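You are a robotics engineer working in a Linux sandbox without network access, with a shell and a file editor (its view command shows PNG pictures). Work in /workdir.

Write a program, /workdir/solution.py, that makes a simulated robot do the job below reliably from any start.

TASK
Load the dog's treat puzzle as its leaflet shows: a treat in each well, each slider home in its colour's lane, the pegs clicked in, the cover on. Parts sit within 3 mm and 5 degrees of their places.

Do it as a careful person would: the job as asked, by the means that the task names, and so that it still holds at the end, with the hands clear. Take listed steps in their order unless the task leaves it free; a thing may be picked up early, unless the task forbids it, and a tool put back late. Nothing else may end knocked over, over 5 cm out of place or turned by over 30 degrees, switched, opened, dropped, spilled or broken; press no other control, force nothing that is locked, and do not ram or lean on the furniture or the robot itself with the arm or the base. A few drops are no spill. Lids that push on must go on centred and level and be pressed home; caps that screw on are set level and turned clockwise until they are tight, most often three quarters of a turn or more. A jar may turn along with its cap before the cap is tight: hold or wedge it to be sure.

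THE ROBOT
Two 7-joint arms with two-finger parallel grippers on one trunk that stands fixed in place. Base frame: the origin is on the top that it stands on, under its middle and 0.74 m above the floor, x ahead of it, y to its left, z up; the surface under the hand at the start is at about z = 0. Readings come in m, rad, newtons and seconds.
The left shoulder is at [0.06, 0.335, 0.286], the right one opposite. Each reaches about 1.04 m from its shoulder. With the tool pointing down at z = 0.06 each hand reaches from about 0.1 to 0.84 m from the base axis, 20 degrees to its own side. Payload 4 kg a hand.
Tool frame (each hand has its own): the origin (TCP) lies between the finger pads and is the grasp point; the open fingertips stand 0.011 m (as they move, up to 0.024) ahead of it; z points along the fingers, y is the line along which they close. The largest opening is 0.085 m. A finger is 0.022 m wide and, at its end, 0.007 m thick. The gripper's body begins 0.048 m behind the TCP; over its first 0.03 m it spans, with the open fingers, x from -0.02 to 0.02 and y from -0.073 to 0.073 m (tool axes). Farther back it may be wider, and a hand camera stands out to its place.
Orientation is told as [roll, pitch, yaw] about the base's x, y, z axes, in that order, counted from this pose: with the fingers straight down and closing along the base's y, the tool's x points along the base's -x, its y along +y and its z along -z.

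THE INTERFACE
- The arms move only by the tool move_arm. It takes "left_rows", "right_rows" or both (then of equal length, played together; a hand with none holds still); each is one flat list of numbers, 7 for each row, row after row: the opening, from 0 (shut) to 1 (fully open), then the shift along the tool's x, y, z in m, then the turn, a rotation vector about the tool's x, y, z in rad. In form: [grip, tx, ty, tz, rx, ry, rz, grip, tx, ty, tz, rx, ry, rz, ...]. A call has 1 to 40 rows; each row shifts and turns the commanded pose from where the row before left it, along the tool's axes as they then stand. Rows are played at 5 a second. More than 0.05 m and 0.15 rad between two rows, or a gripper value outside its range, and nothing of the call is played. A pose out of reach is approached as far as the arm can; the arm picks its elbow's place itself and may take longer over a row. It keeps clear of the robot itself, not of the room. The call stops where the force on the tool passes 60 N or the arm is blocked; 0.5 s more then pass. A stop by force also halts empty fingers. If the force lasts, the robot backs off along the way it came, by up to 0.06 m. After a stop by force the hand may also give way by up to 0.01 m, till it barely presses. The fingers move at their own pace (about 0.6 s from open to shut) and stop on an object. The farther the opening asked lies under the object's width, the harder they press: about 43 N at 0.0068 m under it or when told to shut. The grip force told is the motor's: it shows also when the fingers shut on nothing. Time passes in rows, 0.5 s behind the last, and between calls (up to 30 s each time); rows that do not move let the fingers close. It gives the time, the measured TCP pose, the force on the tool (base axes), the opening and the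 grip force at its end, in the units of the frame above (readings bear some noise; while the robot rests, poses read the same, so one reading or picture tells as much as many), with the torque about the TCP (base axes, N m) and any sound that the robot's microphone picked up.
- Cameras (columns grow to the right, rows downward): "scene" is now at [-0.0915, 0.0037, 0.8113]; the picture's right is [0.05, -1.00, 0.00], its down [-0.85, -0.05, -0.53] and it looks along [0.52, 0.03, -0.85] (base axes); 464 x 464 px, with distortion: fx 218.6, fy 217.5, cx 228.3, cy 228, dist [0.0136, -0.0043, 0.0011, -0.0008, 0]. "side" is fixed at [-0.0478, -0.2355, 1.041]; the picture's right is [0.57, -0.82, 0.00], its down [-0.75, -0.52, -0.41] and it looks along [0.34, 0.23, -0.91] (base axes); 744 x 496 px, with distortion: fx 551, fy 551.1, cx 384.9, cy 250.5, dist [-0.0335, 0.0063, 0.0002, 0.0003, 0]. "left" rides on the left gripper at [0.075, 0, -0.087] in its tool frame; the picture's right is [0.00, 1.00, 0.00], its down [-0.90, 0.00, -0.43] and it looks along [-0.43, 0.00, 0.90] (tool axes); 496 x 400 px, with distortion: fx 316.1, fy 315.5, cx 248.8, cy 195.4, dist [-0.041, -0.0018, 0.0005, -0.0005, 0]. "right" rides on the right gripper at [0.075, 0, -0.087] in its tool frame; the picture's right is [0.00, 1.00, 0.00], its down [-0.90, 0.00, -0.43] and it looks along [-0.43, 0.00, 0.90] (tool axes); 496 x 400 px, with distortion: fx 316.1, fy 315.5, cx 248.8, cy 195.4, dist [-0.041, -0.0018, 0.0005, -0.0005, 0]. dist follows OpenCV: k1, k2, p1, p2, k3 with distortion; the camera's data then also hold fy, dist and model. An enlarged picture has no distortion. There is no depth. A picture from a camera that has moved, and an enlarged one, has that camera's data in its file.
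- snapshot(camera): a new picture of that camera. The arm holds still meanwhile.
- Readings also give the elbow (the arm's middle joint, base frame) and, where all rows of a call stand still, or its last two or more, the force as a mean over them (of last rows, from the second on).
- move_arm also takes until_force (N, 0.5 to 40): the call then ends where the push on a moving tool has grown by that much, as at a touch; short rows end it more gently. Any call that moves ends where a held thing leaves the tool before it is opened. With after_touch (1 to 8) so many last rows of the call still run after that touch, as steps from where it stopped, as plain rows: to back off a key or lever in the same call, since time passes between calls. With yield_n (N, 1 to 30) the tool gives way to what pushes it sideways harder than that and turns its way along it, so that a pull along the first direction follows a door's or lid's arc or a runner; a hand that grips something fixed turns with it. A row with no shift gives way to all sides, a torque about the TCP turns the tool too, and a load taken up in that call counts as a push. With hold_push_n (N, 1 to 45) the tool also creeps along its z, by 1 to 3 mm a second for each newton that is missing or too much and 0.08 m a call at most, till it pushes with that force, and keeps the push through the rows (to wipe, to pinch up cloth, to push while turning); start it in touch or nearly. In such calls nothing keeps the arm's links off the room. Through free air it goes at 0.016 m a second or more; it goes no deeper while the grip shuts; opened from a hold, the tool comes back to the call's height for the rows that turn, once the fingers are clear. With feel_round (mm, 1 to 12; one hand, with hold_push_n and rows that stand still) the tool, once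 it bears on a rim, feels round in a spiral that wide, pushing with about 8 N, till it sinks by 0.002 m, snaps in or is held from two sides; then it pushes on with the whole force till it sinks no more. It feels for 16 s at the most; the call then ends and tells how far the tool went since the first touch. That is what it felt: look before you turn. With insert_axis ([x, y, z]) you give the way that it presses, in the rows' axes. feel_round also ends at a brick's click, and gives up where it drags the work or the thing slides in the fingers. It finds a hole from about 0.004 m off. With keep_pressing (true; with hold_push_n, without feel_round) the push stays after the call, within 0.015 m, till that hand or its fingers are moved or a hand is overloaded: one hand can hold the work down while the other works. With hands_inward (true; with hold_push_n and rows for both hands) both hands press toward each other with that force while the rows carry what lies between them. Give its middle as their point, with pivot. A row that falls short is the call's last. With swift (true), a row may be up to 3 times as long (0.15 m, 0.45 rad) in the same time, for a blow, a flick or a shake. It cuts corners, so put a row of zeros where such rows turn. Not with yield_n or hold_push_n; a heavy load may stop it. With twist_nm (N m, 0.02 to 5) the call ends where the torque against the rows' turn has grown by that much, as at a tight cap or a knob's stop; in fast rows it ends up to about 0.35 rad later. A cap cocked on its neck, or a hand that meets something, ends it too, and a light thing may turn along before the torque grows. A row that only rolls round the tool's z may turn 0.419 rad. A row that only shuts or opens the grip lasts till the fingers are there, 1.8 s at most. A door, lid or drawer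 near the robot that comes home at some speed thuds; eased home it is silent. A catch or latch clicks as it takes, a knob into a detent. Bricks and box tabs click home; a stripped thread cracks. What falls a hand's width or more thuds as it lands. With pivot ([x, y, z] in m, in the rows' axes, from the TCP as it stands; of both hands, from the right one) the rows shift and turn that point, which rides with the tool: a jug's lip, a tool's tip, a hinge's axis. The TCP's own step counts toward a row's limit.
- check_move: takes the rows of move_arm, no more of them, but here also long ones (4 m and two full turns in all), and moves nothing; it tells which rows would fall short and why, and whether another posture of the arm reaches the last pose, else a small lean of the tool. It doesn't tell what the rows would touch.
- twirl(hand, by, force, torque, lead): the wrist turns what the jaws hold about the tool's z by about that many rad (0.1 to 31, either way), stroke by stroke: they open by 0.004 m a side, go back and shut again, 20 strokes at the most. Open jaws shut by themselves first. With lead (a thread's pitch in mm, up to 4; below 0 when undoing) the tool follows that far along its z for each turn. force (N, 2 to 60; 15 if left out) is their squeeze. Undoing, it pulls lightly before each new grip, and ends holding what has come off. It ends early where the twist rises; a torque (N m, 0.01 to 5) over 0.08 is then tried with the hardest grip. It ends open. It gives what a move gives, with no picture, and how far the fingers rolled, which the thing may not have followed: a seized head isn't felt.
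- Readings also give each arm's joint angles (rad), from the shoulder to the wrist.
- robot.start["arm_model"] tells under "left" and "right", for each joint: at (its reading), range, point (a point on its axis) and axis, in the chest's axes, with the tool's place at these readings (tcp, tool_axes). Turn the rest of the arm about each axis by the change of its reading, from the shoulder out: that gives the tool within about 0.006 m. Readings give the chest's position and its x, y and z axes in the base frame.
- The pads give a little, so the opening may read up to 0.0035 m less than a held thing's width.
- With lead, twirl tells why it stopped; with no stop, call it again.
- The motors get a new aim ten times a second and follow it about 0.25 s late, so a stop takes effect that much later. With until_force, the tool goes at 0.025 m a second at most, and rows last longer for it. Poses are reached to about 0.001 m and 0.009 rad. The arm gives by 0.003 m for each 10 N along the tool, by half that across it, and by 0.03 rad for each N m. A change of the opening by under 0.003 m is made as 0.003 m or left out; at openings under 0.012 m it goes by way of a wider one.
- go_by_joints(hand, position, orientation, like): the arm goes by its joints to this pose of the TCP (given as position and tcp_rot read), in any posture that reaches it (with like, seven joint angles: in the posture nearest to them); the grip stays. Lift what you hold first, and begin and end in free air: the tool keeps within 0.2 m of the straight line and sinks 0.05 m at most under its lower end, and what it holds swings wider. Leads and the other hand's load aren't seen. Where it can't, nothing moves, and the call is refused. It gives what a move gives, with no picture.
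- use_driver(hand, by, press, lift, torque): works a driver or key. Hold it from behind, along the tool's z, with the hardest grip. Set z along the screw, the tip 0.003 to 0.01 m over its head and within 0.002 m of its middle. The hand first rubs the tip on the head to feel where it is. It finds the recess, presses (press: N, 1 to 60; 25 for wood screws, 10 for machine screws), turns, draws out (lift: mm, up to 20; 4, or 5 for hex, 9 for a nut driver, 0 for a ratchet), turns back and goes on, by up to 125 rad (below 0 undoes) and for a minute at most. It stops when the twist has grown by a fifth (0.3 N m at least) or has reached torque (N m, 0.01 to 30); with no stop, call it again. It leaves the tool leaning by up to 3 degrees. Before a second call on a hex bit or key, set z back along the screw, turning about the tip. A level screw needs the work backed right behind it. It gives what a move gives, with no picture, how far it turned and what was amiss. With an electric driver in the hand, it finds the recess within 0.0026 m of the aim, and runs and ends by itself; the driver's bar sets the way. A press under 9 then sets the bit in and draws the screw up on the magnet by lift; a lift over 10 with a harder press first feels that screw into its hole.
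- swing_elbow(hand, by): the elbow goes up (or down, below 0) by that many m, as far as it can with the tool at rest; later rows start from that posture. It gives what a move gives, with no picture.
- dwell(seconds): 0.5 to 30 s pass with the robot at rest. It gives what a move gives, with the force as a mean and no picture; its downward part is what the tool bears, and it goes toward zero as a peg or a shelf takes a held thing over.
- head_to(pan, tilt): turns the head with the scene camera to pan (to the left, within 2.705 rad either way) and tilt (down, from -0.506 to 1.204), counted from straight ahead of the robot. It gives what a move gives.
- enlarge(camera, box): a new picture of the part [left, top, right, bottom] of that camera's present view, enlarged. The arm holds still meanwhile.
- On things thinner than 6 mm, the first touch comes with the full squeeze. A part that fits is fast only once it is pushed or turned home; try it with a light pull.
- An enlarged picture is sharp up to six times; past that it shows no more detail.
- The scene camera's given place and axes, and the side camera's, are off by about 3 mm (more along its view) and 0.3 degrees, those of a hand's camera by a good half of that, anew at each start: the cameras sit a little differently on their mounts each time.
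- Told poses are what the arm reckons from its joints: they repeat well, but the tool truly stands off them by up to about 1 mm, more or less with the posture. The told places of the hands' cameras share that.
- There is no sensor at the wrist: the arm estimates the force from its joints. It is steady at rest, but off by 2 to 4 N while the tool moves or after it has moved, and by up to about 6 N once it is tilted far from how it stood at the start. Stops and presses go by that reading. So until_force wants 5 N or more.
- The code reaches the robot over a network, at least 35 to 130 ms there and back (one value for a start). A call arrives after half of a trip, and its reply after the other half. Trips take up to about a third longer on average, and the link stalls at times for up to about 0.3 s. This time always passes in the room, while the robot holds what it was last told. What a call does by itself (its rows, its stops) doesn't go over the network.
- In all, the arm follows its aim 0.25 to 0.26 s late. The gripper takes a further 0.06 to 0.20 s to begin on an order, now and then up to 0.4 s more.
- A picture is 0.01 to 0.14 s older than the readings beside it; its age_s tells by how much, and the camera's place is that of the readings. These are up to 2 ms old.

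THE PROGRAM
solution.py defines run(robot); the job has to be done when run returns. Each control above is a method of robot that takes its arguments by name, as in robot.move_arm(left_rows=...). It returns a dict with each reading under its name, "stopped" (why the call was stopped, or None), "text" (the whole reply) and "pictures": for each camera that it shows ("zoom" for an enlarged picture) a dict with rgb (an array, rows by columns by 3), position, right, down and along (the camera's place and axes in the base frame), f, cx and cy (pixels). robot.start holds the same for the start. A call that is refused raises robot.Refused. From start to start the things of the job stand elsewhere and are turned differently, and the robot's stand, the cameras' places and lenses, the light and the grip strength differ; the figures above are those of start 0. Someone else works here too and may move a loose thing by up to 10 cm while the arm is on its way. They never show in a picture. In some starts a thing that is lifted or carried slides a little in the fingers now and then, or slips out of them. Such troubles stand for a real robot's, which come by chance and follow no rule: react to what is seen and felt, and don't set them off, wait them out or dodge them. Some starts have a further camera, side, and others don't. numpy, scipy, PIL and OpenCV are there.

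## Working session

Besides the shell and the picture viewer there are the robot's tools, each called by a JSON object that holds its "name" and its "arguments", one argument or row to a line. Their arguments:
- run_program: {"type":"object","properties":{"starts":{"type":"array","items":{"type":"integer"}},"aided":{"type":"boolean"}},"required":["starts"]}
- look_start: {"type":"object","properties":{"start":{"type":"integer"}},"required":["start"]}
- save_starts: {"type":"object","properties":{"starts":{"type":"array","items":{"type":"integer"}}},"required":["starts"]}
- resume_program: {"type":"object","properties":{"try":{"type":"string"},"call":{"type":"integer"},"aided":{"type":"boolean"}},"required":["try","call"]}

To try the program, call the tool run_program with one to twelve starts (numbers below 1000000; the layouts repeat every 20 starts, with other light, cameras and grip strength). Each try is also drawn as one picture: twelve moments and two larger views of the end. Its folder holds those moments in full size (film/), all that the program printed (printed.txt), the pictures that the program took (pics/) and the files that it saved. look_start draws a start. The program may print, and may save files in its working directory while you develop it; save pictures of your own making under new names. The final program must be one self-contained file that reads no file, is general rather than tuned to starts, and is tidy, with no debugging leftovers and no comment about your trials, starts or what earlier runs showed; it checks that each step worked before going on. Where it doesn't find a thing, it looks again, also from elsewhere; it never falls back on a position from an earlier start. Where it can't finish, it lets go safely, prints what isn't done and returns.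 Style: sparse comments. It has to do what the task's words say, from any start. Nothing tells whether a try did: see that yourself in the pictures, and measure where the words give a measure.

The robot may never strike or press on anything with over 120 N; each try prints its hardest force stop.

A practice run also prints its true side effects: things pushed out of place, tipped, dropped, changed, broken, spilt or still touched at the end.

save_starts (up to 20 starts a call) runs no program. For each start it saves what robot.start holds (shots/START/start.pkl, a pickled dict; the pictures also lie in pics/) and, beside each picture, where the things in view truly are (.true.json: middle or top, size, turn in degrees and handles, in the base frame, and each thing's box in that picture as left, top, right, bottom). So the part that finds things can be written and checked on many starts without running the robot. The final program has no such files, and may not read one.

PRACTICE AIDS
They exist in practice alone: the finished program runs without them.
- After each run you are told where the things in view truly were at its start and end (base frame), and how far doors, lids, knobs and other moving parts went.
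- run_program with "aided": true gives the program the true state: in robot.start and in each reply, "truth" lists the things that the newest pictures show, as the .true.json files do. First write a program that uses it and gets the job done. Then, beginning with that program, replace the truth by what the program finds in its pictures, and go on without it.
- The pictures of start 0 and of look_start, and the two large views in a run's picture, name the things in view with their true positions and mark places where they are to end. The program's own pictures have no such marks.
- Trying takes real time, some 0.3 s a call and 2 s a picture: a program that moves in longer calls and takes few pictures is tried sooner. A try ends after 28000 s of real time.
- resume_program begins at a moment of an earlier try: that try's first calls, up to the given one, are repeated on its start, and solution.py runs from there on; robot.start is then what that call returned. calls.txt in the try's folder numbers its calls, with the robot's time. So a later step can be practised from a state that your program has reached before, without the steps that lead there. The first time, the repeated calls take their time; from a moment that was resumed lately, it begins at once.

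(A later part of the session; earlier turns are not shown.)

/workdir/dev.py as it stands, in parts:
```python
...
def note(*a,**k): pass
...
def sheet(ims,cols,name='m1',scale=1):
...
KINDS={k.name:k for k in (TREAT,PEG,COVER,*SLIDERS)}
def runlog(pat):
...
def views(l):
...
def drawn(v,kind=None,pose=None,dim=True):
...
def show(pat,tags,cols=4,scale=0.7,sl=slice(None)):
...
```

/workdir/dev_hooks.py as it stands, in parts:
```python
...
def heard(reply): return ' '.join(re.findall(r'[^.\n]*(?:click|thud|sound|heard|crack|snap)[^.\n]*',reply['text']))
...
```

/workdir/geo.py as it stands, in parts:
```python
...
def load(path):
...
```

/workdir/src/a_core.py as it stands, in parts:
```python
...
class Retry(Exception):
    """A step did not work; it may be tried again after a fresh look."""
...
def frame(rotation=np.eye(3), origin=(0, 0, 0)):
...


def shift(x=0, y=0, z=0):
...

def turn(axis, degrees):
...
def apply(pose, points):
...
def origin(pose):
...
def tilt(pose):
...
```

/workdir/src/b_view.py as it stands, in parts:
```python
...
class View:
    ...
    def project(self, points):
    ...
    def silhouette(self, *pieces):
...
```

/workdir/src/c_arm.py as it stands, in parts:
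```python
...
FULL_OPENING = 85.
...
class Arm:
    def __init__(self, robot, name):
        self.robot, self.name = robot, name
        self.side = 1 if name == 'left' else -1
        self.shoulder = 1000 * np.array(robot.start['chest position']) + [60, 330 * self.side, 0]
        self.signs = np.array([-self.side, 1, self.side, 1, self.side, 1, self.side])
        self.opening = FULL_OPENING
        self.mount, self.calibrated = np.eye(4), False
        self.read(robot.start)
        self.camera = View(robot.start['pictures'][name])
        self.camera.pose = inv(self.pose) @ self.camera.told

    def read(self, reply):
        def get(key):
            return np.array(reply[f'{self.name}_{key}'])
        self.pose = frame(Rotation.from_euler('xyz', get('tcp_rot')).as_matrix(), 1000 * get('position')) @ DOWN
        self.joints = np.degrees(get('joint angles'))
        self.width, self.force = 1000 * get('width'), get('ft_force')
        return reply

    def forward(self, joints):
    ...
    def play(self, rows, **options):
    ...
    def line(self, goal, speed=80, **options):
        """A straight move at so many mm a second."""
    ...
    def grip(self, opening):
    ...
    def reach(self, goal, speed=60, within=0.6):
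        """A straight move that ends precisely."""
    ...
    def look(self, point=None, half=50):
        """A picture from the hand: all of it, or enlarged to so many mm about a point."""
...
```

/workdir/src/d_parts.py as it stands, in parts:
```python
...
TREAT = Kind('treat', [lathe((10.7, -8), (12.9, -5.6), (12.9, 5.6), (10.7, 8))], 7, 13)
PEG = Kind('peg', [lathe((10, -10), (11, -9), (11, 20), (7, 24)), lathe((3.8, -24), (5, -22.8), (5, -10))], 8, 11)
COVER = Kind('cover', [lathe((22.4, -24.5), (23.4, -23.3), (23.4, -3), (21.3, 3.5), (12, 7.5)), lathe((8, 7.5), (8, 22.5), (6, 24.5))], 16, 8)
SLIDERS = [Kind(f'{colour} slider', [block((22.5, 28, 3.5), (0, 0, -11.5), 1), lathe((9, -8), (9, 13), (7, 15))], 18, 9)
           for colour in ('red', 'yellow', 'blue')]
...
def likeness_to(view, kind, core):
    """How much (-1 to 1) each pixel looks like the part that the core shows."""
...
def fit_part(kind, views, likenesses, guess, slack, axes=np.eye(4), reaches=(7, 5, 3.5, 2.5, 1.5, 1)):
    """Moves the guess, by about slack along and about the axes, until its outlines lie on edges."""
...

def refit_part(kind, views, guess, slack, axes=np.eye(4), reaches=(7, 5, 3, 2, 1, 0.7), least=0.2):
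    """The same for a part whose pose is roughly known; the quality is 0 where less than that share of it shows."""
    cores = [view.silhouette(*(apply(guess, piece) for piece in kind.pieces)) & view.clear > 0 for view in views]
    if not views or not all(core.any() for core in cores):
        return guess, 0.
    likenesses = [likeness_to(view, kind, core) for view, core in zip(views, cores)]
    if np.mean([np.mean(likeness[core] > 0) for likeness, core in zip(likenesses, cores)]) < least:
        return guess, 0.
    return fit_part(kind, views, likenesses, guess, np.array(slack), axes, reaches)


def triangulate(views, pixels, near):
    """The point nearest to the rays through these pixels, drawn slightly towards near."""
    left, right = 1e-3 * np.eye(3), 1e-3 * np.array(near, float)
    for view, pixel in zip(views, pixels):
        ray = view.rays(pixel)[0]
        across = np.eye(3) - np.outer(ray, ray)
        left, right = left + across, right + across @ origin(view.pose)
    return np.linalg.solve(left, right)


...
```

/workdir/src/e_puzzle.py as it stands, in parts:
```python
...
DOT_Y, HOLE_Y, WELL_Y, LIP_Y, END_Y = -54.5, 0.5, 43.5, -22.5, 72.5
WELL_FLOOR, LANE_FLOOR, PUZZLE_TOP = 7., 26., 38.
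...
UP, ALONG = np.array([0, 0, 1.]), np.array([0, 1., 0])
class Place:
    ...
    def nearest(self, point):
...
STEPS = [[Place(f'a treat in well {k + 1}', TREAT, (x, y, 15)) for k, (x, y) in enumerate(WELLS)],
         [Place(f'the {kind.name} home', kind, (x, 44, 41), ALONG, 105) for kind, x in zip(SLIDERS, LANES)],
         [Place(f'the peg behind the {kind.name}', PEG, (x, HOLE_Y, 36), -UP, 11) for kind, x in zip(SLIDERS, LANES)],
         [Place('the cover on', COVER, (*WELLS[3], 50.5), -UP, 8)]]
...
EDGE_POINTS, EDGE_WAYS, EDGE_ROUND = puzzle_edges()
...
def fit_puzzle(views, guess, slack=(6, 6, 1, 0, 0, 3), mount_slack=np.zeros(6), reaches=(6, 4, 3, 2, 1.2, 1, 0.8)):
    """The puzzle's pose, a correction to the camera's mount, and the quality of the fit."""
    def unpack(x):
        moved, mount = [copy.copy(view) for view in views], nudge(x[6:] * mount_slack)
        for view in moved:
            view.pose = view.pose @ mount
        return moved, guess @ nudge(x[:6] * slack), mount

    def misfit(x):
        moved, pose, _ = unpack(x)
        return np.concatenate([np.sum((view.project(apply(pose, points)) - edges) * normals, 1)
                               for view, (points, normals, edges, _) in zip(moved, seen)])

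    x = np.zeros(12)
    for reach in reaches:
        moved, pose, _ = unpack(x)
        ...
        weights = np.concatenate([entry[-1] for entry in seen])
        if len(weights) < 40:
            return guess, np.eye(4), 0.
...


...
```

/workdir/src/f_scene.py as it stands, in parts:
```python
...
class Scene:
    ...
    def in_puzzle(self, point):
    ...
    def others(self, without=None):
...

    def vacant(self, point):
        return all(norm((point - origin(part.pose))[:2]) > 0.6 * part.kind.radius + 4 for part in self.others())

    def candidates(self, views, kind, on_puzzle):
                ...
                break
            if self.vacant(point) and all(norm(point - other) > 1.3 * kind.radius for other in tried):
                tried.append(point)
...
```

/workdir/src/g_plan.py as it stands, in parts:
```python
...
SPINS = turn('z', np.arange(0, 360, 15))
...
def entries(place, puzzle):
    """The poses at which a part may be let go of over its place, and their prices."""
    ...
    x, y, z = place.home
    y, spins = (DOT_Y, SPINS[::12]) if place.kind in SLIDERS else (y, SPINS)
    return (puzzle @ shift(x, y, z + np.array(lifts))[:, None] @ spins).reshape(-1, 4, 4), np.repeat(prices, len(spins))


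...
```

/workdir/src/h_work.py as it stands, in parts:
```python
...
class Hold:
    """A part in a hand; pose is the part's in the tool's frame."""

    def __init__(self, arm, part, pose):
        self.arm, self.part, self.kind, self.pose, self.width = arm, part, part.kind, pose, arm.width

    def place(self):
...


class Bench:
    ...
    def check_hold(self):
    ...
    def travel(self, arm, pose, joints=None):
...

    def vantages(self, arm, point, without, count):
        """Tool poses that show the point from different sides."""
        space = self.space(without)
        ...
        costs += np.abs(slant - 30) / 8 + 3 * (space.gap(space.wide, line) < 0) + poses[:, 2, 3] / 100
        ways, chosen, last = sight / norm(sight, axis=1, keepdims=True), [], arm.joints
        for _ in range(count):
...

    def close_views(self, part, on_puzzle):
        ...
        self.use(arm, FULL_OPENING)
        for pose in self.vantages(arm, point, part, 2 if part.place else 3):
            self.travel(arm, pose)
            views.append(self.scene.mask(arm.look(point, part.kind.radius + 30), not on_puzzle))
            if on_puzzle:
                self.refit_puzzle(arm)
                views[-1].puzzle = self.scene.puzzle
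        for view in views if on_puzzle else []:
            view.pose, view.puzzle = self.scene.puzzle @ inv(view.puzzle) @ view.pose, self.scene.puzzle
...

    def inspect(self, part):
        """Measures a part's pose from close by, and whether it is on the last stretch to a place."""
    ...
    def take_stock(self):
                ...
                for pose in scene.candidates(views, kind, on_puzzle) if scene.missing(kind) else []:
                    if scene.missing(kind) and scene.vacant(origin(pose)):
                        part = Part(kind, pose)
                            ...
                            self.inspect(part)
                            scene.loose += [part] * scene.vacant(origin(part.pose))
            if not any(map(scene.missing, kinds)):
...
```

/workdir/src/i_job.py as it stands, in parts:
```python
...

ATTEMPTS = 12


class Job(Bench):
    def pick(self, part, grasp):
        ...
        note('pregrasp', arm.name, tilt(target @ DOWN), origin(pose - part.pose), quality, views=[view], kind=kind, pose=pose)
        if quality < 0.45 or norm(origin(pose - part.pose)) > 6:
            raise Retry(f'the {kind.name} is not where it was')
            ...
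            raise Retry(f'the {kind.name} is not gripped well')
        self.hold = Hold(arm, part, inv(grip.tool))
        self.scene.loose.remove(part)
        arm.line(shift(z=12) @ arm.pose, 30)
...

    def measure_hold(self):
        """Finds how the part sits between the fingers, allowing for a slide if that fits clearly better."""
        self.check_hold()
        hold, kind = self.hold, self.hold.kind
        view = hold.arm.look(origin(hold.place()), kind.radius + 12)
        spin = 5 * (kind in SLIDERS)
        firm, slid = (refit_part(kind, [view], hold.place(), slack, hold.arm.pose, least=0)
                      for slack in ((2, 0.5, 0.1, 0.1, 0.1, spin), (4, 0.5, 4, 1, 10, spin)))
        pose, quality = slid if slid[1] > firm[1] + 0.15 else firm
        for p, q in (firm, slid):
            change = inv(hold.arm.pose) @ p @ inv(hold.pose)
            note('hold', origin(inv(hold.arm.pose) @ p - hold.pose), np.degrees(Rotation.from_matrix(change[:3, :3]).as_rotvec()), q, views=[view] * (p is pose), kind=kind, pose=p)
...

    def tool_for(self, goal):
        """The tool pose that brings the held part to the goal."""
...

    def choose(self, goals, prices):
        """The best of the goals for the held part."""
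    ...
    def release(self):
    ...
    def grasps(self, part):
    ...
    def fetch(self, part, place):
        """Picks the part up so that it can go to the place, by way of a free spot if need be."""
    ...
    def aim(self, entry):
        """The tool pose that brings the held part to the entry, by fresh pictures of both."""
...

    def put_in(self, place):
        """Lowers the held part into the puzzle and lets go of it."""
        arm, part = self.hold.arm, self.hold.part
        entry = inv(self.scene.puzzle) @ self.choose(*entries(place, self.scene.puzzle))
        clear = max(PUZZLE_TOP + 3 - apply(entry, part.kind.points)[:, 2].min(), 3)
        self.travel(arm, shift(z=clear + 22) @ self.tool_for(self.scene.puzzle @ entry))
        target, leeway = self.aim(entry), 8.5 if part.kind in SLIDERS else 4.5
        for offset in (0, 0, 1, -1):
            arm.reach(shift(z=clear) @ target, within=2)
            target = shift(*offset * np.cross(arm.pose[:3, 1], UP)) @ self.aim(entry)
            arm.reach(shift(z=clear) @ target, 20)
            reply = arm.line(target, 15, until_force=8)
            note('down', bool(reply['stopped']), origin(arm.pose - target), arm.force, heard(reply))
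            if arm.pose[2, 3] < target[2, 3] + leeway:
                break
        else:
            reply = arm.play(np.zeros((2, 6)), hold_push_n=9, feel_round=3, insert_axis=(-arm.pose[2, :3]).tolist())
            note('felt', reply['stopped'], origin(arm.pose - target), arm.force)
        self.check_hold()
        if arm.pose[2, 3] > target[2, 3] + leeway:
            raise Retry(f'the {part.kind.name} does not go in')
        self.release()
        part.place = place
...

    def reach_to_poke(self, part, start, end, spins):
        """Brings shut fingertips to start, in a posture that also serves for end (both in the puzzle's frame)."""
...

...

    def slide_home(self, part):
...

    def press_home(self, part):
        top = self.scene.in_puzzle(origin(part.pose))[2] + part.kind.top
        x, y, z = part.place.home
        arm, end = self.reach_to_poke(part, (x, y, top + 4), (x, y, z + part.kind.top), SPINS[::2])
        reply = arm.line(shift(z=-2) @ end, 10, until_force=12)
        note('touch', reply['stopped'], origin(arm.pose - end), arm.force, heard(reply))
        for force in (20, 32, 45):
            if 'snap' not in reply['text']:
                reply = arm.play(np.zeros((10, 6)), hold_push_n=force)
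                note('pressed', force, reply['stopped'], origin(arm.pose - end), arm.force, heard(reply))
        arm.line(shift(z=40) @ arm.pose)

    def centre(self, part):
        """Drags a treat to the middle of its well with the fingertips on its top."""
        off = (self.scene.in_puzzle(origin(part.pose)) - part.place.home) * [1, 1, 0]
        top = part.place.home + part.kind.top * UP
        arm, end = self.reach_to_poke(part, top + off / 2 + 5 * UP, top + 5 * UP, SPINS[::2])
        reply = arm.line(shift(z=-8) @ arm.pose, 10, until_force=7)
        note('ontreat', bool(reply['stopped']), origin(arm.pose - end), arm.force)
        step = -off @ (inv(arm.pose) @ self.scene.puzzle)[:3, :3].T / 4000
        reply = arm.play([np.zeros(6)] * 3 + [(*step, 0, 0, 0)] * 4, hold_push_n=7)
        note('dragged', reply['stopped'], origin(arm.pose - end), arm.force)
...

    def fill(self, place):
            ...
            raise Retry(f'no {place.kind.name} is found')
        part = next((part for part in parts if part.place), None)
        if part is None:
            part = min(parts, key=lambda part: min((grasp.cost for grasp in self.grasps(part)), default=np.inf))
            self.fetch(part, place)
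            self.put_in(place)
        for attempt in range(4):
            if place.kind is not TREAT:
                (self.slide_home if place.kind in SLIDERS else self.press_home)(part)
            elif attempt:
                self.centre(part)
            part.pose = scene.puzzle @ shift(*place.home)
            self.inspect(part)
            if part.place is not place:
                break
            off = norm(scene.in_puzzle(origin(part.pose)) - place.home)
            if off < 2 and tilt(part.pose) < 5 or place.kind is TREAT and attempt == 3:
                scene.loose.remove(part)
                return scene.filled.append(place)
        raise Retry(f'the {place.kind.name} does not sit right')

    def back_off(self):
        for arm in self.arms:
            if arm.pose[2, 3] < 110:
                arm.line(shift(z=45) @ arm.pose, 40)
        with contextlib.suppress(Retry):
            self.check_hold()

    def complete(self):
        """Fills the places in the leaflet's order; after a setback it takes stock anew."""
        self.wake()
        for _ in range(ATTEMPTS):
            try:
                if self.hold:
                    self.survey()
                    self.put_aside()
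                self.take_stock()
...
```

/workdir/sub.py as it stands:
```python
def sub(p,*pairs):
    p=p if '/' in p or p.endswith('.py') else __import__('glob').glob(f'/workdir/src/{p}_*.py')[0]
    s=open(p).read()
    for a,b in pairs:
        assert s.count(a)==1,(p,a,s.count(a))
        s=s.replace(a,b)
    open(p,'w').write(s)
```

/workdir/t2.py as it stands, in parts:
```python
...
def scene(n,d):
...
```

```bash
cd /workdir && export OMP_NUM_THREADS=1 && python3 - <<'E'
from sub import sub
import re
sub('c',('''        self.opening = FULL_OPENING
''','''        self.opening, self.snaps = FULL_OPENING, 0
'''),
('''get('ft_force')
''','''get('ft_force')
        self.snaps += 'snap' in reply['text']
'''))
s=open('src/d_parts.py').read()
a=s.index('def refit_part'); b=s.index('def triangulate')
s=s[:a]+'''def refit_part(kind, views, guess, slack, axes=np.eye(4), reaches=(7, 5, 3, 2, 1, 0.7)):
    """The same for a part whose pose is roughly known; by edges alone where its colour does not show."""
    likenesses = []
    for view in views:
        core = view.silhouette(*(apply(guess, piece) for piece in kind.pieces)) & view.clear > 0
        likeness = likeness_to(view, kind, core) if core.any() else None
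        likenesses.append(likeness if core.any() and np.mean(likeness[core] > 0) > 0.4 else None)
    return fit_part(kind, views, likenesses, guess, np.array(slack), axes, reaches) if views else (guess, 0.)


def fit_held(kind, view, tool, gripped):
    """A held part's pose in the tool's frame. It may have slid or pivoted, and its gloss mirrors other colours."""
    slack, fits = np.array([0.25, 1, 0.6, 0.1, 0.6, 2 * (kind in SLIDERS)]), []
    for (x, z), pitch in itertools.product(((0, 0), (-2, 2.5), (2, 2.5), (0, 5), (-4, 5), (4, 5), (0, 8)), (0, 10, -10)):
        guess = tool @ shift(x, 0, z + 15) @ turn('y', pitch) @ shift(z=-15) @ gripped
        pose, quality = fit_part(kind, [view], [None], guess, slack, tool, (3, 2, 1.2, 0.7))
        pose = inv(tool) @ pose
        fits.append((quality - 0.03 * norm(origin(pose - gripped)[::2]) - 0.012 * abs(pitch), pose, quality))
    return max(fits, key=lambda fit: fit[0])[1:]


'''+s[b:]
open('src/d_parts.py','w').write(s)
sub('e',('''ALONG, 105)''','''ALONG, 112)'''),('''-UP, 11)''','''-UP, 10.5)'''),
('''        if len(weights) < 40:''','''        if len(weights) < 20:'''))
sub('g',('''(DOT_Y, SPINS[::12])''','''(DOT_Y - 4, SPINS[::12])'''))
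sub('f',('''    def vacant(self, point):
        return all(norm((point - origin(part.pose))[:2]) > 0.6 * part.kind.radius + 4 for part in self.others())
''','''    def vacant(self, kind, point):
        """Whether no known part is there, other than a treat in a well under something else."""
        return all(norm((point - origin(part.pose))[:2]) > 0.6 * part.kind.radius + 4
                   or part.kind is TREAT and kind is not TREAT and point[2] > LANE_FLOOR for part in self.others())
'''),('''self.vacant(point) and''','''self.vacant(kind, point) and'''))
sub('h',('''    """A part in a hand; pose is the part's in the tool's frame."""

    def __init__(self, arm, part, pose):
        self.arm, self.part, self.kind, self.pose, self.width = arm, part, part.kind, pose, arm.width
''','''    """A part in a hand, with its pose in the tool's frame: as it was gripped and as it was last seen."""

    def __init__(self, arm, part, pose):
        self.arm, self.part, self.kind, self.width = arm, part, part.kind, arm.width
        self.gripped = self.pose = pose
'''),
('''scene.vacant(origin(pose))''','''scene.vacant(kind, origin(pose))'''),('''scene.vacant(origin(part.pose))''','''scene.vacant(kind, origin(part.pose))'''),
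('''def vantages(self, arm, point, without, count):
        """Tool poses that show the point from different sides."""''','''def vantages(self, arm, point, without, count, on_puzzle):
        """Tool poses that show the point from different sides and, if asked, much of the puzzle."""'''),
('''        ways, chosen, last =''','''        if on_puzzle:
            pixels = arm.camera.project(apply(inv(poses) @ self.scene.puzzle, EDGE_POINTS[::5]))
            costs += 15 * np.clip(0.6 - (np.abs(pixels - [248, 130]) < [240, 125]).all(-1).mean(-1), 0, None)
        ways, chosen, last ='''),
('''2 if part.place else 3):''','''2 if part.place else 3, on_puzzle):'''))
s=open('src/i_job.py').read()
def cut(s,a,b,new):
    i=s.index(a); j=s.index(b,i); return s[:i]+new+s[j:]
s=cut(s,'    def measure_hold','    def tool_for','''    def measure_hold(self):
        self.check_hold()
        hold, kind = self.hold, self.hold.kind
        view = hold.arm.look(origin(hold.place()), kind.radius + 12)
        pose, quality = fit_held(kind, view, hold.arm.pose, hold.gripped)
        note('hold', origin(pose - hold.gripped), np.degrees(Rotation.from_matrix((pose @ inv(hold.gripped))[:3, :3]).as_rotvec()), quality, views=[view], kind=kind, pose=hold.arm.pose @ pose)
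        if quality < 0.35:
            raise Retry(f'the {kind.name} is not seen well in the hand')
        hold.pose = pose

''')
s=cut(s,'    def put_in','    def reach_to_poke','''    def put_in(self, place):
        """Lowers the held part into the puzzle, aiming a little aside if it meets a rim, and lets go of it."""
        arm, part = self.hold.arm, self.hold.part
        entry = inv(self.scene.puzzle) @ self.choose(*entries(place, self.scene.puzzle))
        clear = shift(z=max(PUZZLE_TOP + 3 - apply(entry, part.kind.points)[:, 2].min(), 3))
        self.travel(arm, shift(z=22) @ clear @ self.tool_for(self.scene.puzzle @ entry))
        target = self.aim(entry)
        for along, across in AIMS * ((1.5, 0.8) if part.kind is PEG else (0.9, 0.6)):
            arm.reach(clear @ target, 40, 2)
            closing = arm.pose[:3, 1]
            target = shift(*along * np.cross(closing, UP) + across * closing) @ self.aim(entry)
            arm.reach(clear @ target, 20)
            reply = arm.line(target, 10, until_force=9 if part.kind is PEG else 7)
            note('down', bool(reply['stopped']), origin(arm.pose - target), arm.force, along, across)
            self.check_hold()
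            if arm.pose[2, 3] < target[2, 3] + 4:
                self.release()
                part.pose, part.place = self.scene.puzzle @ shift(*place.nearest(origin(entry))), place
                return
        raise Retry(f'the {part.kind.name} does not go in')

''')
s=cut(s,'    def press_home','    def centre','''    def press_home(self, part):
        """Presses harder each time, and lets up in between so that a cocked peg rights itself. True once it snaps."""
        top = self.scene.in_puzzle(origin(part.pose))[2] + part.kind.top
        x, y, z = part.place.home
        arm, end = self.reach_to_poke(part, (x, y, top + 4), (x, y, z + part.kind.top), SPINS[::2])
        snaps = arm.snaps
        # Under load the hand strays away from its shoulder, so it presses a little towards it.
        way = (arm.shoulder - origin(end)) * [1, 1, 0] / 2800 - UP
        for force in (15, 22, 22, 30, 37, 44):
            reply = arm.line(shift(z=-2) @ end, 10, until_force=8)
            note('touch', bool(reply['stopped']), origin(arm.pose - end), arm.force, heard(reply))
            reply = arm.play(np.zeros((10, 6)), hold_push_n=force, insert_axis=(way @ arm.pose[:3, :3] / norm(way)).tolist())
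            note('pressed', force, reply['stopped'], origin(arm.pose - end), arm.force, (arm.shoulder - origin(end))[:2], heard(reply))
            proud = arm.pose[2, 3] - end[2, 3]
            arm.line(shift(z=proud + 5) @ end, 20)
            if arm.snaps > snaps or part.kind is COVER and proud < 1.5 or proud > 9:
                break
        arm.line(shift(z=40) @ arm.pose)
        return arm.snaps > snaps

''')
s=cut(s,'        part = next((part for part in parts if part.place), None)','    def back_off','''        part = next((part for part in parts if part.place), None)
        if part is None:
            part = min(parts, key=lambda part: min((grasp.cost for grasp in self.grasps(part)), default=np.inf))
            self.fetch(part, place)
            self.put_in(place)
            self.inspect(part)
        if not self.seat(part, place):
            raise Retry(f'the {place.kind.name} does not sit right')
        scene.loose.remove(part)
        scene.filled.append(place)

    def seat(self, part, place):
        """Brings a part home over its last stretch, and tells whether it is seen or heard to be there."""
        def home():
            off = norm(self.scene.in_puzzle(origin(part.pose)) - place.home)
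            return part.place is place and off < (1.5 if part.kind is PEG else 1.9) and tilt(part.pose) < 5

        for _ in range(3):
            if part.place is not place:
                return False
            if part.kind is TREAT:
                if home():
                    return True
                self.centre(part)
            elif part.kind in SLIDERS:
                self.slide_home(part)
            elif self.press_home(part):
                return True
            part.pose = self.scene.puzzle @ shift(*place.home)
            self.inspect(part)
            if home():
                return True
        return part.kind is TREAT and part.place is place

''')
s=s.replace('''ATTEMPTS = 12
''','''ATTEMPTS = 12
AIMS = np.array([(0, 0), (0, 0), (1, 0), (-1, 0), (0, 1), (0, -1), (2, 0), (-2, 0), (1, 1), (-1, -1), (1, -1), (-1, 1)])
''')
s=s.replace('''        self.hold = Hold(arm, part, inv(grip.tool))
''','''        self.hold = Hold(arm, part, shift(*origin(inv(arm.pose) @ target) * [1, 0, 1]) @ inv(grip.tool))
''')
s=s.replace("if quality < 0.45 or norm(origin(pose - part.pose)) > 6:","if quality < 0.5 or norm(origin(pose - part.pose)) > 6:")
open('src/i_job.py','w').write(s)
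E
cat > t15.py <<'E'
from dev import *
# pregrasp fits again, also with the guess put on bare ground
R=[];N=[]
for d in sorted(glob.glob('runs/01[256]*')):
  for l in pickle.load(open(d+'/log.pkl','rb')):
    if l['tag']=='pregrasp':
        v=views(l)[0]; k=KINDS[l['kind']]
        p,q=refit_part(k,[v],l['pose'],(3,3,.3,0,0,4),reaches=(5,3,2,1)); R.append(q)
        if q<0.65: print(d,l['call'],l['line'],q)
        w=l['raw'][0][2][:3,1]*[1,1,0]; 
        N.append(refit_part(k,[v],shift(*np.cross(w,UP)*-0+w*(k.radius*2))@l['pose'],(3,3,.3,0,0,4),reaches=(5,3,2,1))[1])
print(np.percentile(R,[0,5,50]),np.percentile(N,[50,90,97,100]))
E
python3 t15.py; sed -n '/^27[0-9] /,/^287 /p' runs/016_start43/notes.txt | cut -c1-150; python3 - <<'E'
from dev import *
L=runlog('016_start43')
k=[i for i,l in enumerate(L) if l['tag']=='SETBACK'][0]
ims=[]
for l in L[k-6:k+5]:
    if l['raw'] and l['tag'] in('pregrasp','inspect','hold'): print(l['call'],l['line']); ims+=[drawn(v,KINDS[l['kind']],l['pose']) for v in views(l)][:2]
sheet(ims,3,scale=0.6)
E
```

```text
runs/012_start47 103 pregrasp left 0.00 [0. 0. 0.] 0.00 0.09390010636724268
runs/015_start47 529 pregrasp left 0.00 [0. 0. 0.] 0.00 0.15767579169959384
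[0.09 0.76 0.98] [0.17 0.27 0.33 0.5 ]
275 612 puzzle [-0.76  1.25 -0.17] 0.81
278 617 puzzle [-0.14  0.03 -0.03] 0.84
278 617 inplace a treat in well 2 [1.5 0.5 0. ] 0.00 1.36
278 617 plan a treat in well 3 3.47 5.76 []
282 634 pregrasp left 0.00 [ 0.52 -0.37  0.03] 0.79
285 638 gripped 0.00 32.50 [-0.8  1.2  9.2] [ 0.22 -0.26  3.64]
286 640 SETBACK the treat is not gripped well
300 668 survey [317.54  48.35   0.  ]
307 693 inspect red slider [ 224.75 -254.07   23.9 ] 0.00 1.02
313 710 inspect blue slider [ 458.78 -292.65   21.23] 13.86 1.02
319 725 inspect cover [ 324.79 -152.19   35.42] 0.00 1.01
325 739 inspect yellow slider [ 359.98 -353.6    23.03] 23.92 0.92
332 767 inspect peg [202.75 383.71  12.42] 89.87 0.81
338 786 inspect peg [369.85 189.27  11.31] 89.51 0.81
345 804 inspect peg [479.32 301.05  13.83] 96.68 0.78
351 823 inspect treat [209.38 217.39  13.21] 90.90 0.87
357 841 inspect treat [414.54 207.09   9.14] 0.00 0.92
357 841 plan a treat in well 3 3.64 5.88 []
360 848 pregrasp left 0.00 [-0.16 -0.22  0.22] 0.81
363 852 gripped 24.90 42.50 [-1.   1.   0.5] [-0.18 -0.17  0.61]
366 854 hold [ 0.6  -1.05  0.03] [0. 0. 0.] 0.95
366 854 hold [-0.25 -0.9   1.83] [  0.08 -10.29   0.  ] 0.98
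369 858 hold [-0.41 -0.14  0.02] [ 0. -0. -0.] 0.89
369 858 hold [-1.    0.14  1.46] [  0.07 -11.49  -0.  ] 0.97
370 858 puzzle [0.33 0.41 0.02] 0.79
372 860 hold [-0.37  0.51  0.01] [ 0. -0.  0.] 0.88
372 860 hold [-1.07  0.54  1.5 ] [  0.09 -10.28   0.  ] 0.93
373 860 puzzle [ 0.14  0.24 -0.03] 0.79
375 863 down False [-0.13 -0.12 -0.13] [ 0.5  0.4 -0.2] 
381 880 puzzle [-0.8   0.8  -0.02] 0.84
384 884 puzzle [-0.29  0.18  0.1 ] 0.74
384 884 inplace a treat in well 3 [ 1.5 -1.   0. ] 0.00 1.34
384 884 plan a treat in well 4 4.26 inf [np.float64(9.388708328297794)]
387 901 pregrasp right 36.00 [ 1.59 -1.2   0.1 ] 0.97
390 905 gripped 24.00 43.30 [0.4 4.6 0.3] [-0.15 -0.33  0.82]
393 907 hold [0.1  0.7  0.03] [-0.    0.01 -0.  ] 0.79
393 907 hold [-0.69  0.44  1.23] [-0.02  4.18  0.  ] 0.90
408 944 inspect treat [422.99 166.38   8.46] 0.00 0.86
408 944 plan a treat in well 4 0.13 3.41 []
411 953 pregrasp left 0.00 [-0.06 -0.35  0.19] 0.98
414 957 gripped 24.90 42.60 [ 1.   1.4 -0.1] [ 0.17  0.08 -0.26]
417 959 hold [-0.47  0.85 -0.01] [-0.   -0.01 -0.  ] 0.97
417 959 hold [-0.67  0.83  0.85] [ -0.14 -11.97  -0.  ] 1.00
420 966 hold [-0.63 -0.04 -0.02] [ 0.   -0.01 -0.  ] 0.96
420 966 hold [-0.59 -0.11  0.51] [  0.06 -12.49   0.  ] 1.00
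421 966 puzzle [ 0.63 -0.89  0.2 ] 0.75
423 967 hold [ 0.35  0.18 -0.01] [ 0.   -0.01 -0.  ] 0.96
423 967 hold [0.11 0.14 0.94] [ -0.13 -11.99   0.  ] 0.98
424 967 puzzle [0.26 0.19 0.16] 0.75
425 969 down False [ 0.07 -0.36 -0.43] [0.5 0.1 0.1] 
432 983 puzzle [-0.77  0.45 -0.05] 0.83
435 986 puzzle [-0.21  0.31  0.1 ] 0.77
435 986 inplace a treat in well 4 [0. 0. 0.] 0.00 1.25
435 986 plan the red slider home 0.40 0.72 []
440 1000 pregrasp left 0.00 [-0.91  1.39 -0.48] 1.14
443 1004 gripped 18.00 42.90 [0.4 1.1 0.5] [ 0.66  0.08 -0.14]
446 1006 hold [1.29 0.8  0.06] [-0.   -0.03  0.21] 1.11
446 1006 hold [1.17 0.77 0.4 ] [-0.33 -0.36  0.1 ] 1.11
449 1010 hold [-1.84 -0.04 -0.  ] [ 0.   -0.05 -0.22] 1.11
449 1010 hold [-1.77 -0.08 -0.02] [-0.15 -0.55 -0.2 ] 1.11
450 1010 puzzle [ 1.16 -1.54 -0.05] 0.80
452 1012 hold [ 0.   -0.03  0.04] [ 0.   -0.05  0.22] 1.10
452 1012 hold [-0.07 -0.04  0.29] [-0.05 -0.53  0.23] 1.10
453 1012 puzzle [ 0.04  0.02 -0.08] 0.82
457 1016 down False [-0.58  0.7  -0.12] [ 0.4  0.6 -1.1] 
462 1021 puzzle [ 0.21  0.19 -0.04] 0.81
464 1029 slid None [-0.95  0.57 -0.12] [-1.5  -2.78  1.  ] 
470 1039 puzzle [-1.53  1.18  0.03] 0.81
473 1042 puzzle [-0.01  0.06 -0.06] 0.83
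473 1042 inplace the red slider home [0.61 0.43 0.48] 0.45 1.30
473 1042 plan the yellow slider home 1.39 2.33 []
476 1048 pregrasp right 23.92 [-0.38 -0.97  0.39] 1.07
479 1052 gripped 18.00 43.00 [-0.3  0.7 -0.2] [-0.3   0.38 -0.83]
482 1054 hold [-0.06  1.1  -0.02] [-0.   -0.04  1.22] 1.05
482 1054 hold [ 0.07  1.05 -0.14] [ 0.22 -1.28  1.36] 1.08
485 1060 hold [-0.61 -0.39 -0.01] [ 0.   -0.04 -0.36] 1.07
485 1060 hold [-0.5  -0.44 -0.12] [-0.15 -0.84 -0.32] 1.07
486 1060 puzzle [0.45 0.18 0.05] 0.79
488 1062 hold [-0.2  -0.35  0.05] [ 0.   -0.04 -0.05] 1.09
488 1062 hold [-0.27 -0.41  0.34] [-0.16 -1.06 -0.07] 1.09
489 1062 puzzle [ 0.02 -0.08  0.04] 0.79
493 1066 down False [-0.29  0.37 -0.05] [-0.7 -1.2  0.7] 
498 1072 puzzle [ 0.02 -0.03  0.14] 0.75
500 1079 slid None [ 1.31 -0.26 -0.32] [-0.51 -2.77  1.6 ] 
506 1084 puzzle [-0.09  0.19 -0.02] 0.81
509 1087 puzzle [-0.11  0.26 -0.13] 0.84
509 1087 inplace the yellow slider home [-0.71  0.81 -0.02] 1.01 1.36
509 1087 plan the blue slider home 0.97 1.74 []
512 1093 pregrasp right 13.86 [-0.95 -1.52 -0.66] 1.00
515 1097 gripped 18.00 42.50 [0.7 1.2 2.1] [0.74 0.2  0.25]
518 1099 hold [-0.47 -0.41  0.09] [-0.01  0.01  1.97] 0.91
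518 1099 hold [-1.6  -0.15  2.81] [ 0.49 -0.23  1.7 ] 0.99
521 1104 hold [-0.16  0.37  0.04] [-0.02  0.03 -1.45] 0.98
521 1104 hold [-0.55  0.35  0.64] [-0.53  0.83 -1.74] 0.92
522 1104 puzzle [0.21 0.01 0.09] 0.80
524 1105 hold [-0.11  0.66  0.02] [-0.    0.03 -1.61] 0.97
524 1105 hold [-1.85  0.72  4.96] [ 0.06 13.85 -1.72] 0.98
525 1105 puzzle [-0.    0.11  0.13] 0.80
526 1107 EVENT move_arm stopped in row 5 (right hand): the force on the tool changed by as much as was asked; the commanded pose now lies on the row's
526 1107 down True [ 0.73  0.41 10.83] [-1.3  1.1 -0.4] 
528 1108 hold [-0.33 -0.32  0.03] [0.   0.03 0.06] 0.94
528 1108 hold [-0.76 -0.26  0.93] [0.35 1.52 0.18] 0.95
529 1108 puzzle [0.28 0.2  0.01] 0.81
533 1113 down False [-0.04  0.28 -0.2 ] [-0.3  1.5  0.8] 
538 1118 puzzle [-0.03 -0.25  0.01] 0.78
540 1126 slid None [0.6  0.03 0.28] [ 0.07 -1.5  -0.7 ] 
546 1131 puzzle [-0.17  1.12  0.  ] 0.83
549 1134 puzzle [-0.02 -0.09 -0.09] 0.83
549 1134 inplace the blue slider home [ 0.13  0.55 -0.11] 1.95 1.26
549 1134 plan the peg behind the red slider 0.03 4.87 [np.float64(2.3011599275070247)]
553 1154 pregrasp left 0.00 [-0.03 -0.12  0.03] 0.92
556 1158 gripped 21.60 42.80 [1.1 1.6 0.2] [-0.31 -0.07 -0.71]
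559 1160 hold [ 0.19 -1.09 -0.03] [ 0.   -0.01  0.  ] 0.92
559 1160 hold [-2.68 -1.05  1.03] [-0.2   7.91 -0.  ] 0.79
571 1185 inspect peg [357.84 181.09  11.78] 90.45 0.79
571 1185 plan the peg behind the red slider 0.00 1.31 []
575 1198 pregrasp left 48.00 [-0.31  0.31 -0.2 ] 0.71
578 1202 gripped 21.60 42.60 [ 0.4  1.6 -1.3] [ 0.07  0.81 -0.01]
581 1204 hold [1.2  0.55 0.04] [ 0.03  0.   -0.  ] 0.84
581 1204 hold [0.05 0.58 2.38] [ 0.38  1.69 -0.  ] 0.92
583 1209 refused left [ 49.1   29.11  -1.89 103.71  91.39 -25.21   8.88] [61.75 52.13  0.   78.42 30.87 81.29 35.67] it found no way there; nothing mo
583 1209 refused left [ 49.1   29.11  -1.89 103.71  91.39 -25.21   8.88] [55.43 40.62 -0.95 91.06 61.13 28.04 22.27] it found no way there; nothing mo
587 1217 hold [0.56 0.1  0.06] [0.03 0.   0.  ] 0.82
587 1217 hold [-0.35  0.35  1.6 ] [ 1.32  0.43 -0.  ] 0.90
588 1217 puzzle [ 0.85 -1.56  0.05] 0.78
590 1218 hold [-0.35  0.21  0.06] [ 0.02  0.   -0.  ] 0.70
590 1218 hold [-1.81  0.35  2.33] [0.67 1.15 0.  ] 0.87
591 1218 puzzle [0.11 0.13 0.03] 0.76
593 1222 EVENT move_arm stopped in row 8 (left hand): the force on the tool changed by as much as was asked; the commanded pose now lies on the row's 
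593 1222 down True [-0.08 -0.25  6.71] [-0.3 -0.2  1.4] 
595 1223 hold [-0.14 -0.21  0.02] [ 0. -0.  0.] 0.81
595 1223 hold [-0.48 -0.15  0.58] [-0.13 -1.88 -0.  ] 0.80
596 1223 puzzle [0.03 0.04 0.15] 0.74
597 1226 down False [0.35 0.2  2.58] [0.6 1.8 7.1] 
603 1234 puzzle [ 0.   -0.06  0.07] 0.81
605 1238 touch None [ 1.18 -1.24  4.42] [ 1.3  1.4 11.6] 
606 1241 EVENT move_arm None heard: snap
606 1241 pressed 20 None [ 1.28 -0.04 -0.58] [-1.2  5.2 19.5] heard: snap
611 1251 puzzle [-0.97  1.24 -0.09] 0.79
614 1256 puzzle [-0.49  0.21 -0.05] 0.81
614 1256 inplace the peg behind the red slider [-0.46  0.53  0.42] 1.42 0.91
614 1256 plan the peg behind the yellow slider 4.30 inf [np.float64(5.978198073656221)]
618 1277 pregrasp left 22.52 [-0.66  0.47 -0.25] 0.89
621 1281 gripped 21.90 42.50 [ 1.3  2.  -0.5] [ 0.49  0.18 -0.65]
624 1283 hold [-0.74  0.19  0.01] [ 0.01  0.   -0.  ] 0.82
624 1283 hold [-1.59  0.13  1.3 ] [ 0.79 -0.97 -0.  ] 0.83
636 1307 inspect peg [404.67 179.93  11.69] 89.95 0.79
636 1307 plan the peg behind the yellow slider 0.07 1.18 []
641 1339 pregrasp right 48.00 [ 0.24 -1.42  0.02] 0.88
644 1343 gripped 21.90 43.00 [-1.9  0.6  1.4] [-0.29 -0.35  0.57]
647 1346 hold [-0.48  0.64  0.03] [ 0.01 -0.   -0.  ] 0.80
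647 1346 hold [-0.76  0.66  0.5 ] [ 0.11 -0.71 -0.  ] 0.79
650 1352 hold [ 2.77 -0.2   0.01] [0.01 0.   0.  ] 0.56
650 1352 hold [ 0.45 -0.09  2.05] [0.54 4.3  0.  ] 0.71
651 1352 puzzle [ 0.63 -0.3  -0.2 ] 0.62
653 1354 hold [-1.65 -0.13  0.05] [ 0.01 -0.01  0.  ] 0.61
653 1354 hold [-3.3  -0.16  2.77] [0.37 1.99 0.  ] 0.78
654 1354 puzzle [-0.17 -0.05  0.03] 0.56
658 1359 EVENT move_arm stopped in row 8 (right hand): the force on the tool changed by as much as was asked; the commanded pose now lies on the row's
658 1359 down True [-0.75  0.11  6.35] [ 0.6  2.8 -0.4] 
660 1360 hold [-0.17  0.09  0.01] [-0. -0. -0.] 0.76
660 1360 hold [-0.54  0.01  0.72] [-0.23 -0.91 -0.  ] 0.75
661 1360 puzzle [-0.28  0.15  0.05] 0.53
662 1363 EVENT move_arm stopped in row 8 (right hand): the force on the tool changed by as much as was asked; the commanded pose now lies on the row's
662 1363 down True [-0.46 -0.07  6.06] [0.1 3.9 0.1] 
664 1364 hold [0.07 0.48 0.02] [-0.01 -0.01  0.  ] 0.73
664 1364 hold [-0.44  0.39  0.89] [-0.25 -1.9   0.  ] 0.74
665 1364 puzzle [ 0.23  0.18 -0.  ] 0.53
667 1367 down False [ 0.48 -0.08  1.9 ] [0.4 1.2 6.3] 
672 1375 puzzle [ 0.23 -0.26  0.01] 0.79
674 1380 EVENT move_arm stopped in row 7 (right hand): the force on the tool changed by as much as was asked; the commanded pose now lies on the row's
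674 1380 touch stopped in row 7 (right hand): the force on the tool changed by as much as was asked; the commanded pose now lies on the row's line, as
675 1382 pressed 20 None [0.53 2.19 4.82] [-4.2 -2.7 20.2] 
676 1385 pressed 32 None [0.63 2.89 4.32] [-5.  -4.5 31.7] 
677 1388 pressed 45 None [1.03 3.59 4.02] [-7.3 -6.  44.9] 
678 1389 EVENT move_arm None heard: snap
682 1392 puzzle [-0.58 -0.11 -0.1 ] 0.79
685 1395 puzzle [ 0.5   0.13 -0.03] 0.79
685 1395 inplace the peg behind the yellow slider [-0.52  0.09  1.58] 1.58 0.88
685 1395 plan the peg behind the blue slider 7.01 inf [np.float64(8.588625191330001)]
688 1400 pregrasp right 12.00 [ 0.89 -0.78 -0.39] 0.95
691 1404 gripped 21.60 42.70 [-1.7  1.4  1.7] [-0.56  0.05  0.43]
694 1406 hold [0.2  0.29 0.04] [ 0.    0.01 -0.  ] 0.86
694 1406 hold [-0.21  0.28  0.57] [ 0.18  0.08 -0.  ] 0.86
707 1441 inspect peg [263.45 261.48  22.14] 89.87 0.87
707 1441 plan the peg behind the blue slider 0.25 0.93 []
712 1458 pregrasp right 48.00 [ 2.22 -1.25  0.16] 0.97
715 1462 gripped 21.60 43.20 [ 1.5  2.8 -0.8] [ 0.5  -0.34  0.43]
718 1464 hold [ 0.76 -0.34  0.07] [ 0.  0. -0.] 0.84
718 1464 hold [-0.18 -0.39  1.71] [ 0.01  0.27 -0.  ] 0.97
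721 1472 hold [0.18 0.37 0.03] [ 0.01 -0.    0.  ] 0.85
721 1472 hold [-1.72  0.25  3.75] [-0.16  2.71  0.  ] 0.85
722 1472 puzzle [ 0.34  0.2  -0.05] 0.77
724 1473 hold [0.42 0.05 0.06] [-0.01 -0.    0.  ] 0.84
724 1473 hold [-0.22 -0.    0.98] [-0.27  0.21  0.  ] 0.86
725 1473 puzzle [ 0.01 -0.08  0.06] 0.75
726 1476 down False [-0.05  1.09  1.98] [1.  3.4 2.1] 
731 1484 puzzle [-0.33  0.11  0.03] 0.82
733 1488 EVENT move_arm None heard: snap
733 1488 touch None [0.13 0.76 1.22] [-1.8 -0.2  8.7] heard: snap
738 1492 puzzle [ 0.02 -0.14 -0.07] 0.80
741 1495 puzzle [ 0.05  0.31 -0.03] 0.83
741 1495 inplace the peg behind the blue slider [-0.21  0.03  1.03] 0.29 0.90
741 1495 plan the cover on 0.07 0.28 []
744 1503 pregrasp right 0.00 [-0.54  0.12 -0.02] 1.03
747 1507 gripped 15.90 43.20 [ 1.2 -1.1  0.2] [ 0.15 -0.23  1.06]
750 1509 hold [0.17 0.59 0.03] [-0.01 -0.01 -0.  ] 0.85
750 1509 hold [-1.38  0.7   3.53] [-0.46  1.1  -0.  ] 0.98
753 1512 hold [-0.59 -0.19  0.05] [ 0.02 -0.03 -0.  ] 0.83
753 1512 hold [-3.11  0.35  3.25] [-1.07 -3.03 -0.  ] 0.84
754 1512 puzzle [ 0.11 -0.37  0.02] 0.83
756 1514 hold [ 0.19 -0.11  0.03] [ 0.01 -0.   -0.  ] 0.86
756 1514 hold [-3.19  0.53  3.44] [-1.18 -4.36  0.  ] 0.84
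757 1514 puzzle [-0.09  0.15  0.13] 0.82
759 1516 down False [0.45 0.41 0.83] [ 0.2  2.  -0.8] 
764 1522 puzzle [ 0.16  0.03 -0.01] 0.82
766 1526 touch None [0.36 0.2  0.22] [-0.5  0.7  2.4] 
767 1529 pressed 20 None [0.36 0.2  0.12] [-2.5 -3.8 21.1] 
768 1531 pressed 32 None [0.36 0.3  0.12] [-3.6 -6.5 32.7] 
769 1534 pressed 45 None [0.36 0.3  0.02] [-5.1 -9.8 46.6] 
774 1538 puzzle [-0.12 -0.31  0.01] 0.83
777 1542 puzzle [-0.25 -0.24 -0.01] 0.80
777 1542 inplace the cover on [-0.11  0.38 -0.23] 0.24 1.16
282 pregrasp left 0.00 [ 0.52 -0.37  0.03] 0.79
307 inspect red slider [ 224.75 -254.07   23.9 ] 0.00 1.02
313 inspect blue slider [ 458.78 -292.65   21.23] 13.86 1.02
319 inspect cover [ 324.79 -152.19   35.42] 0.00 1.01
```

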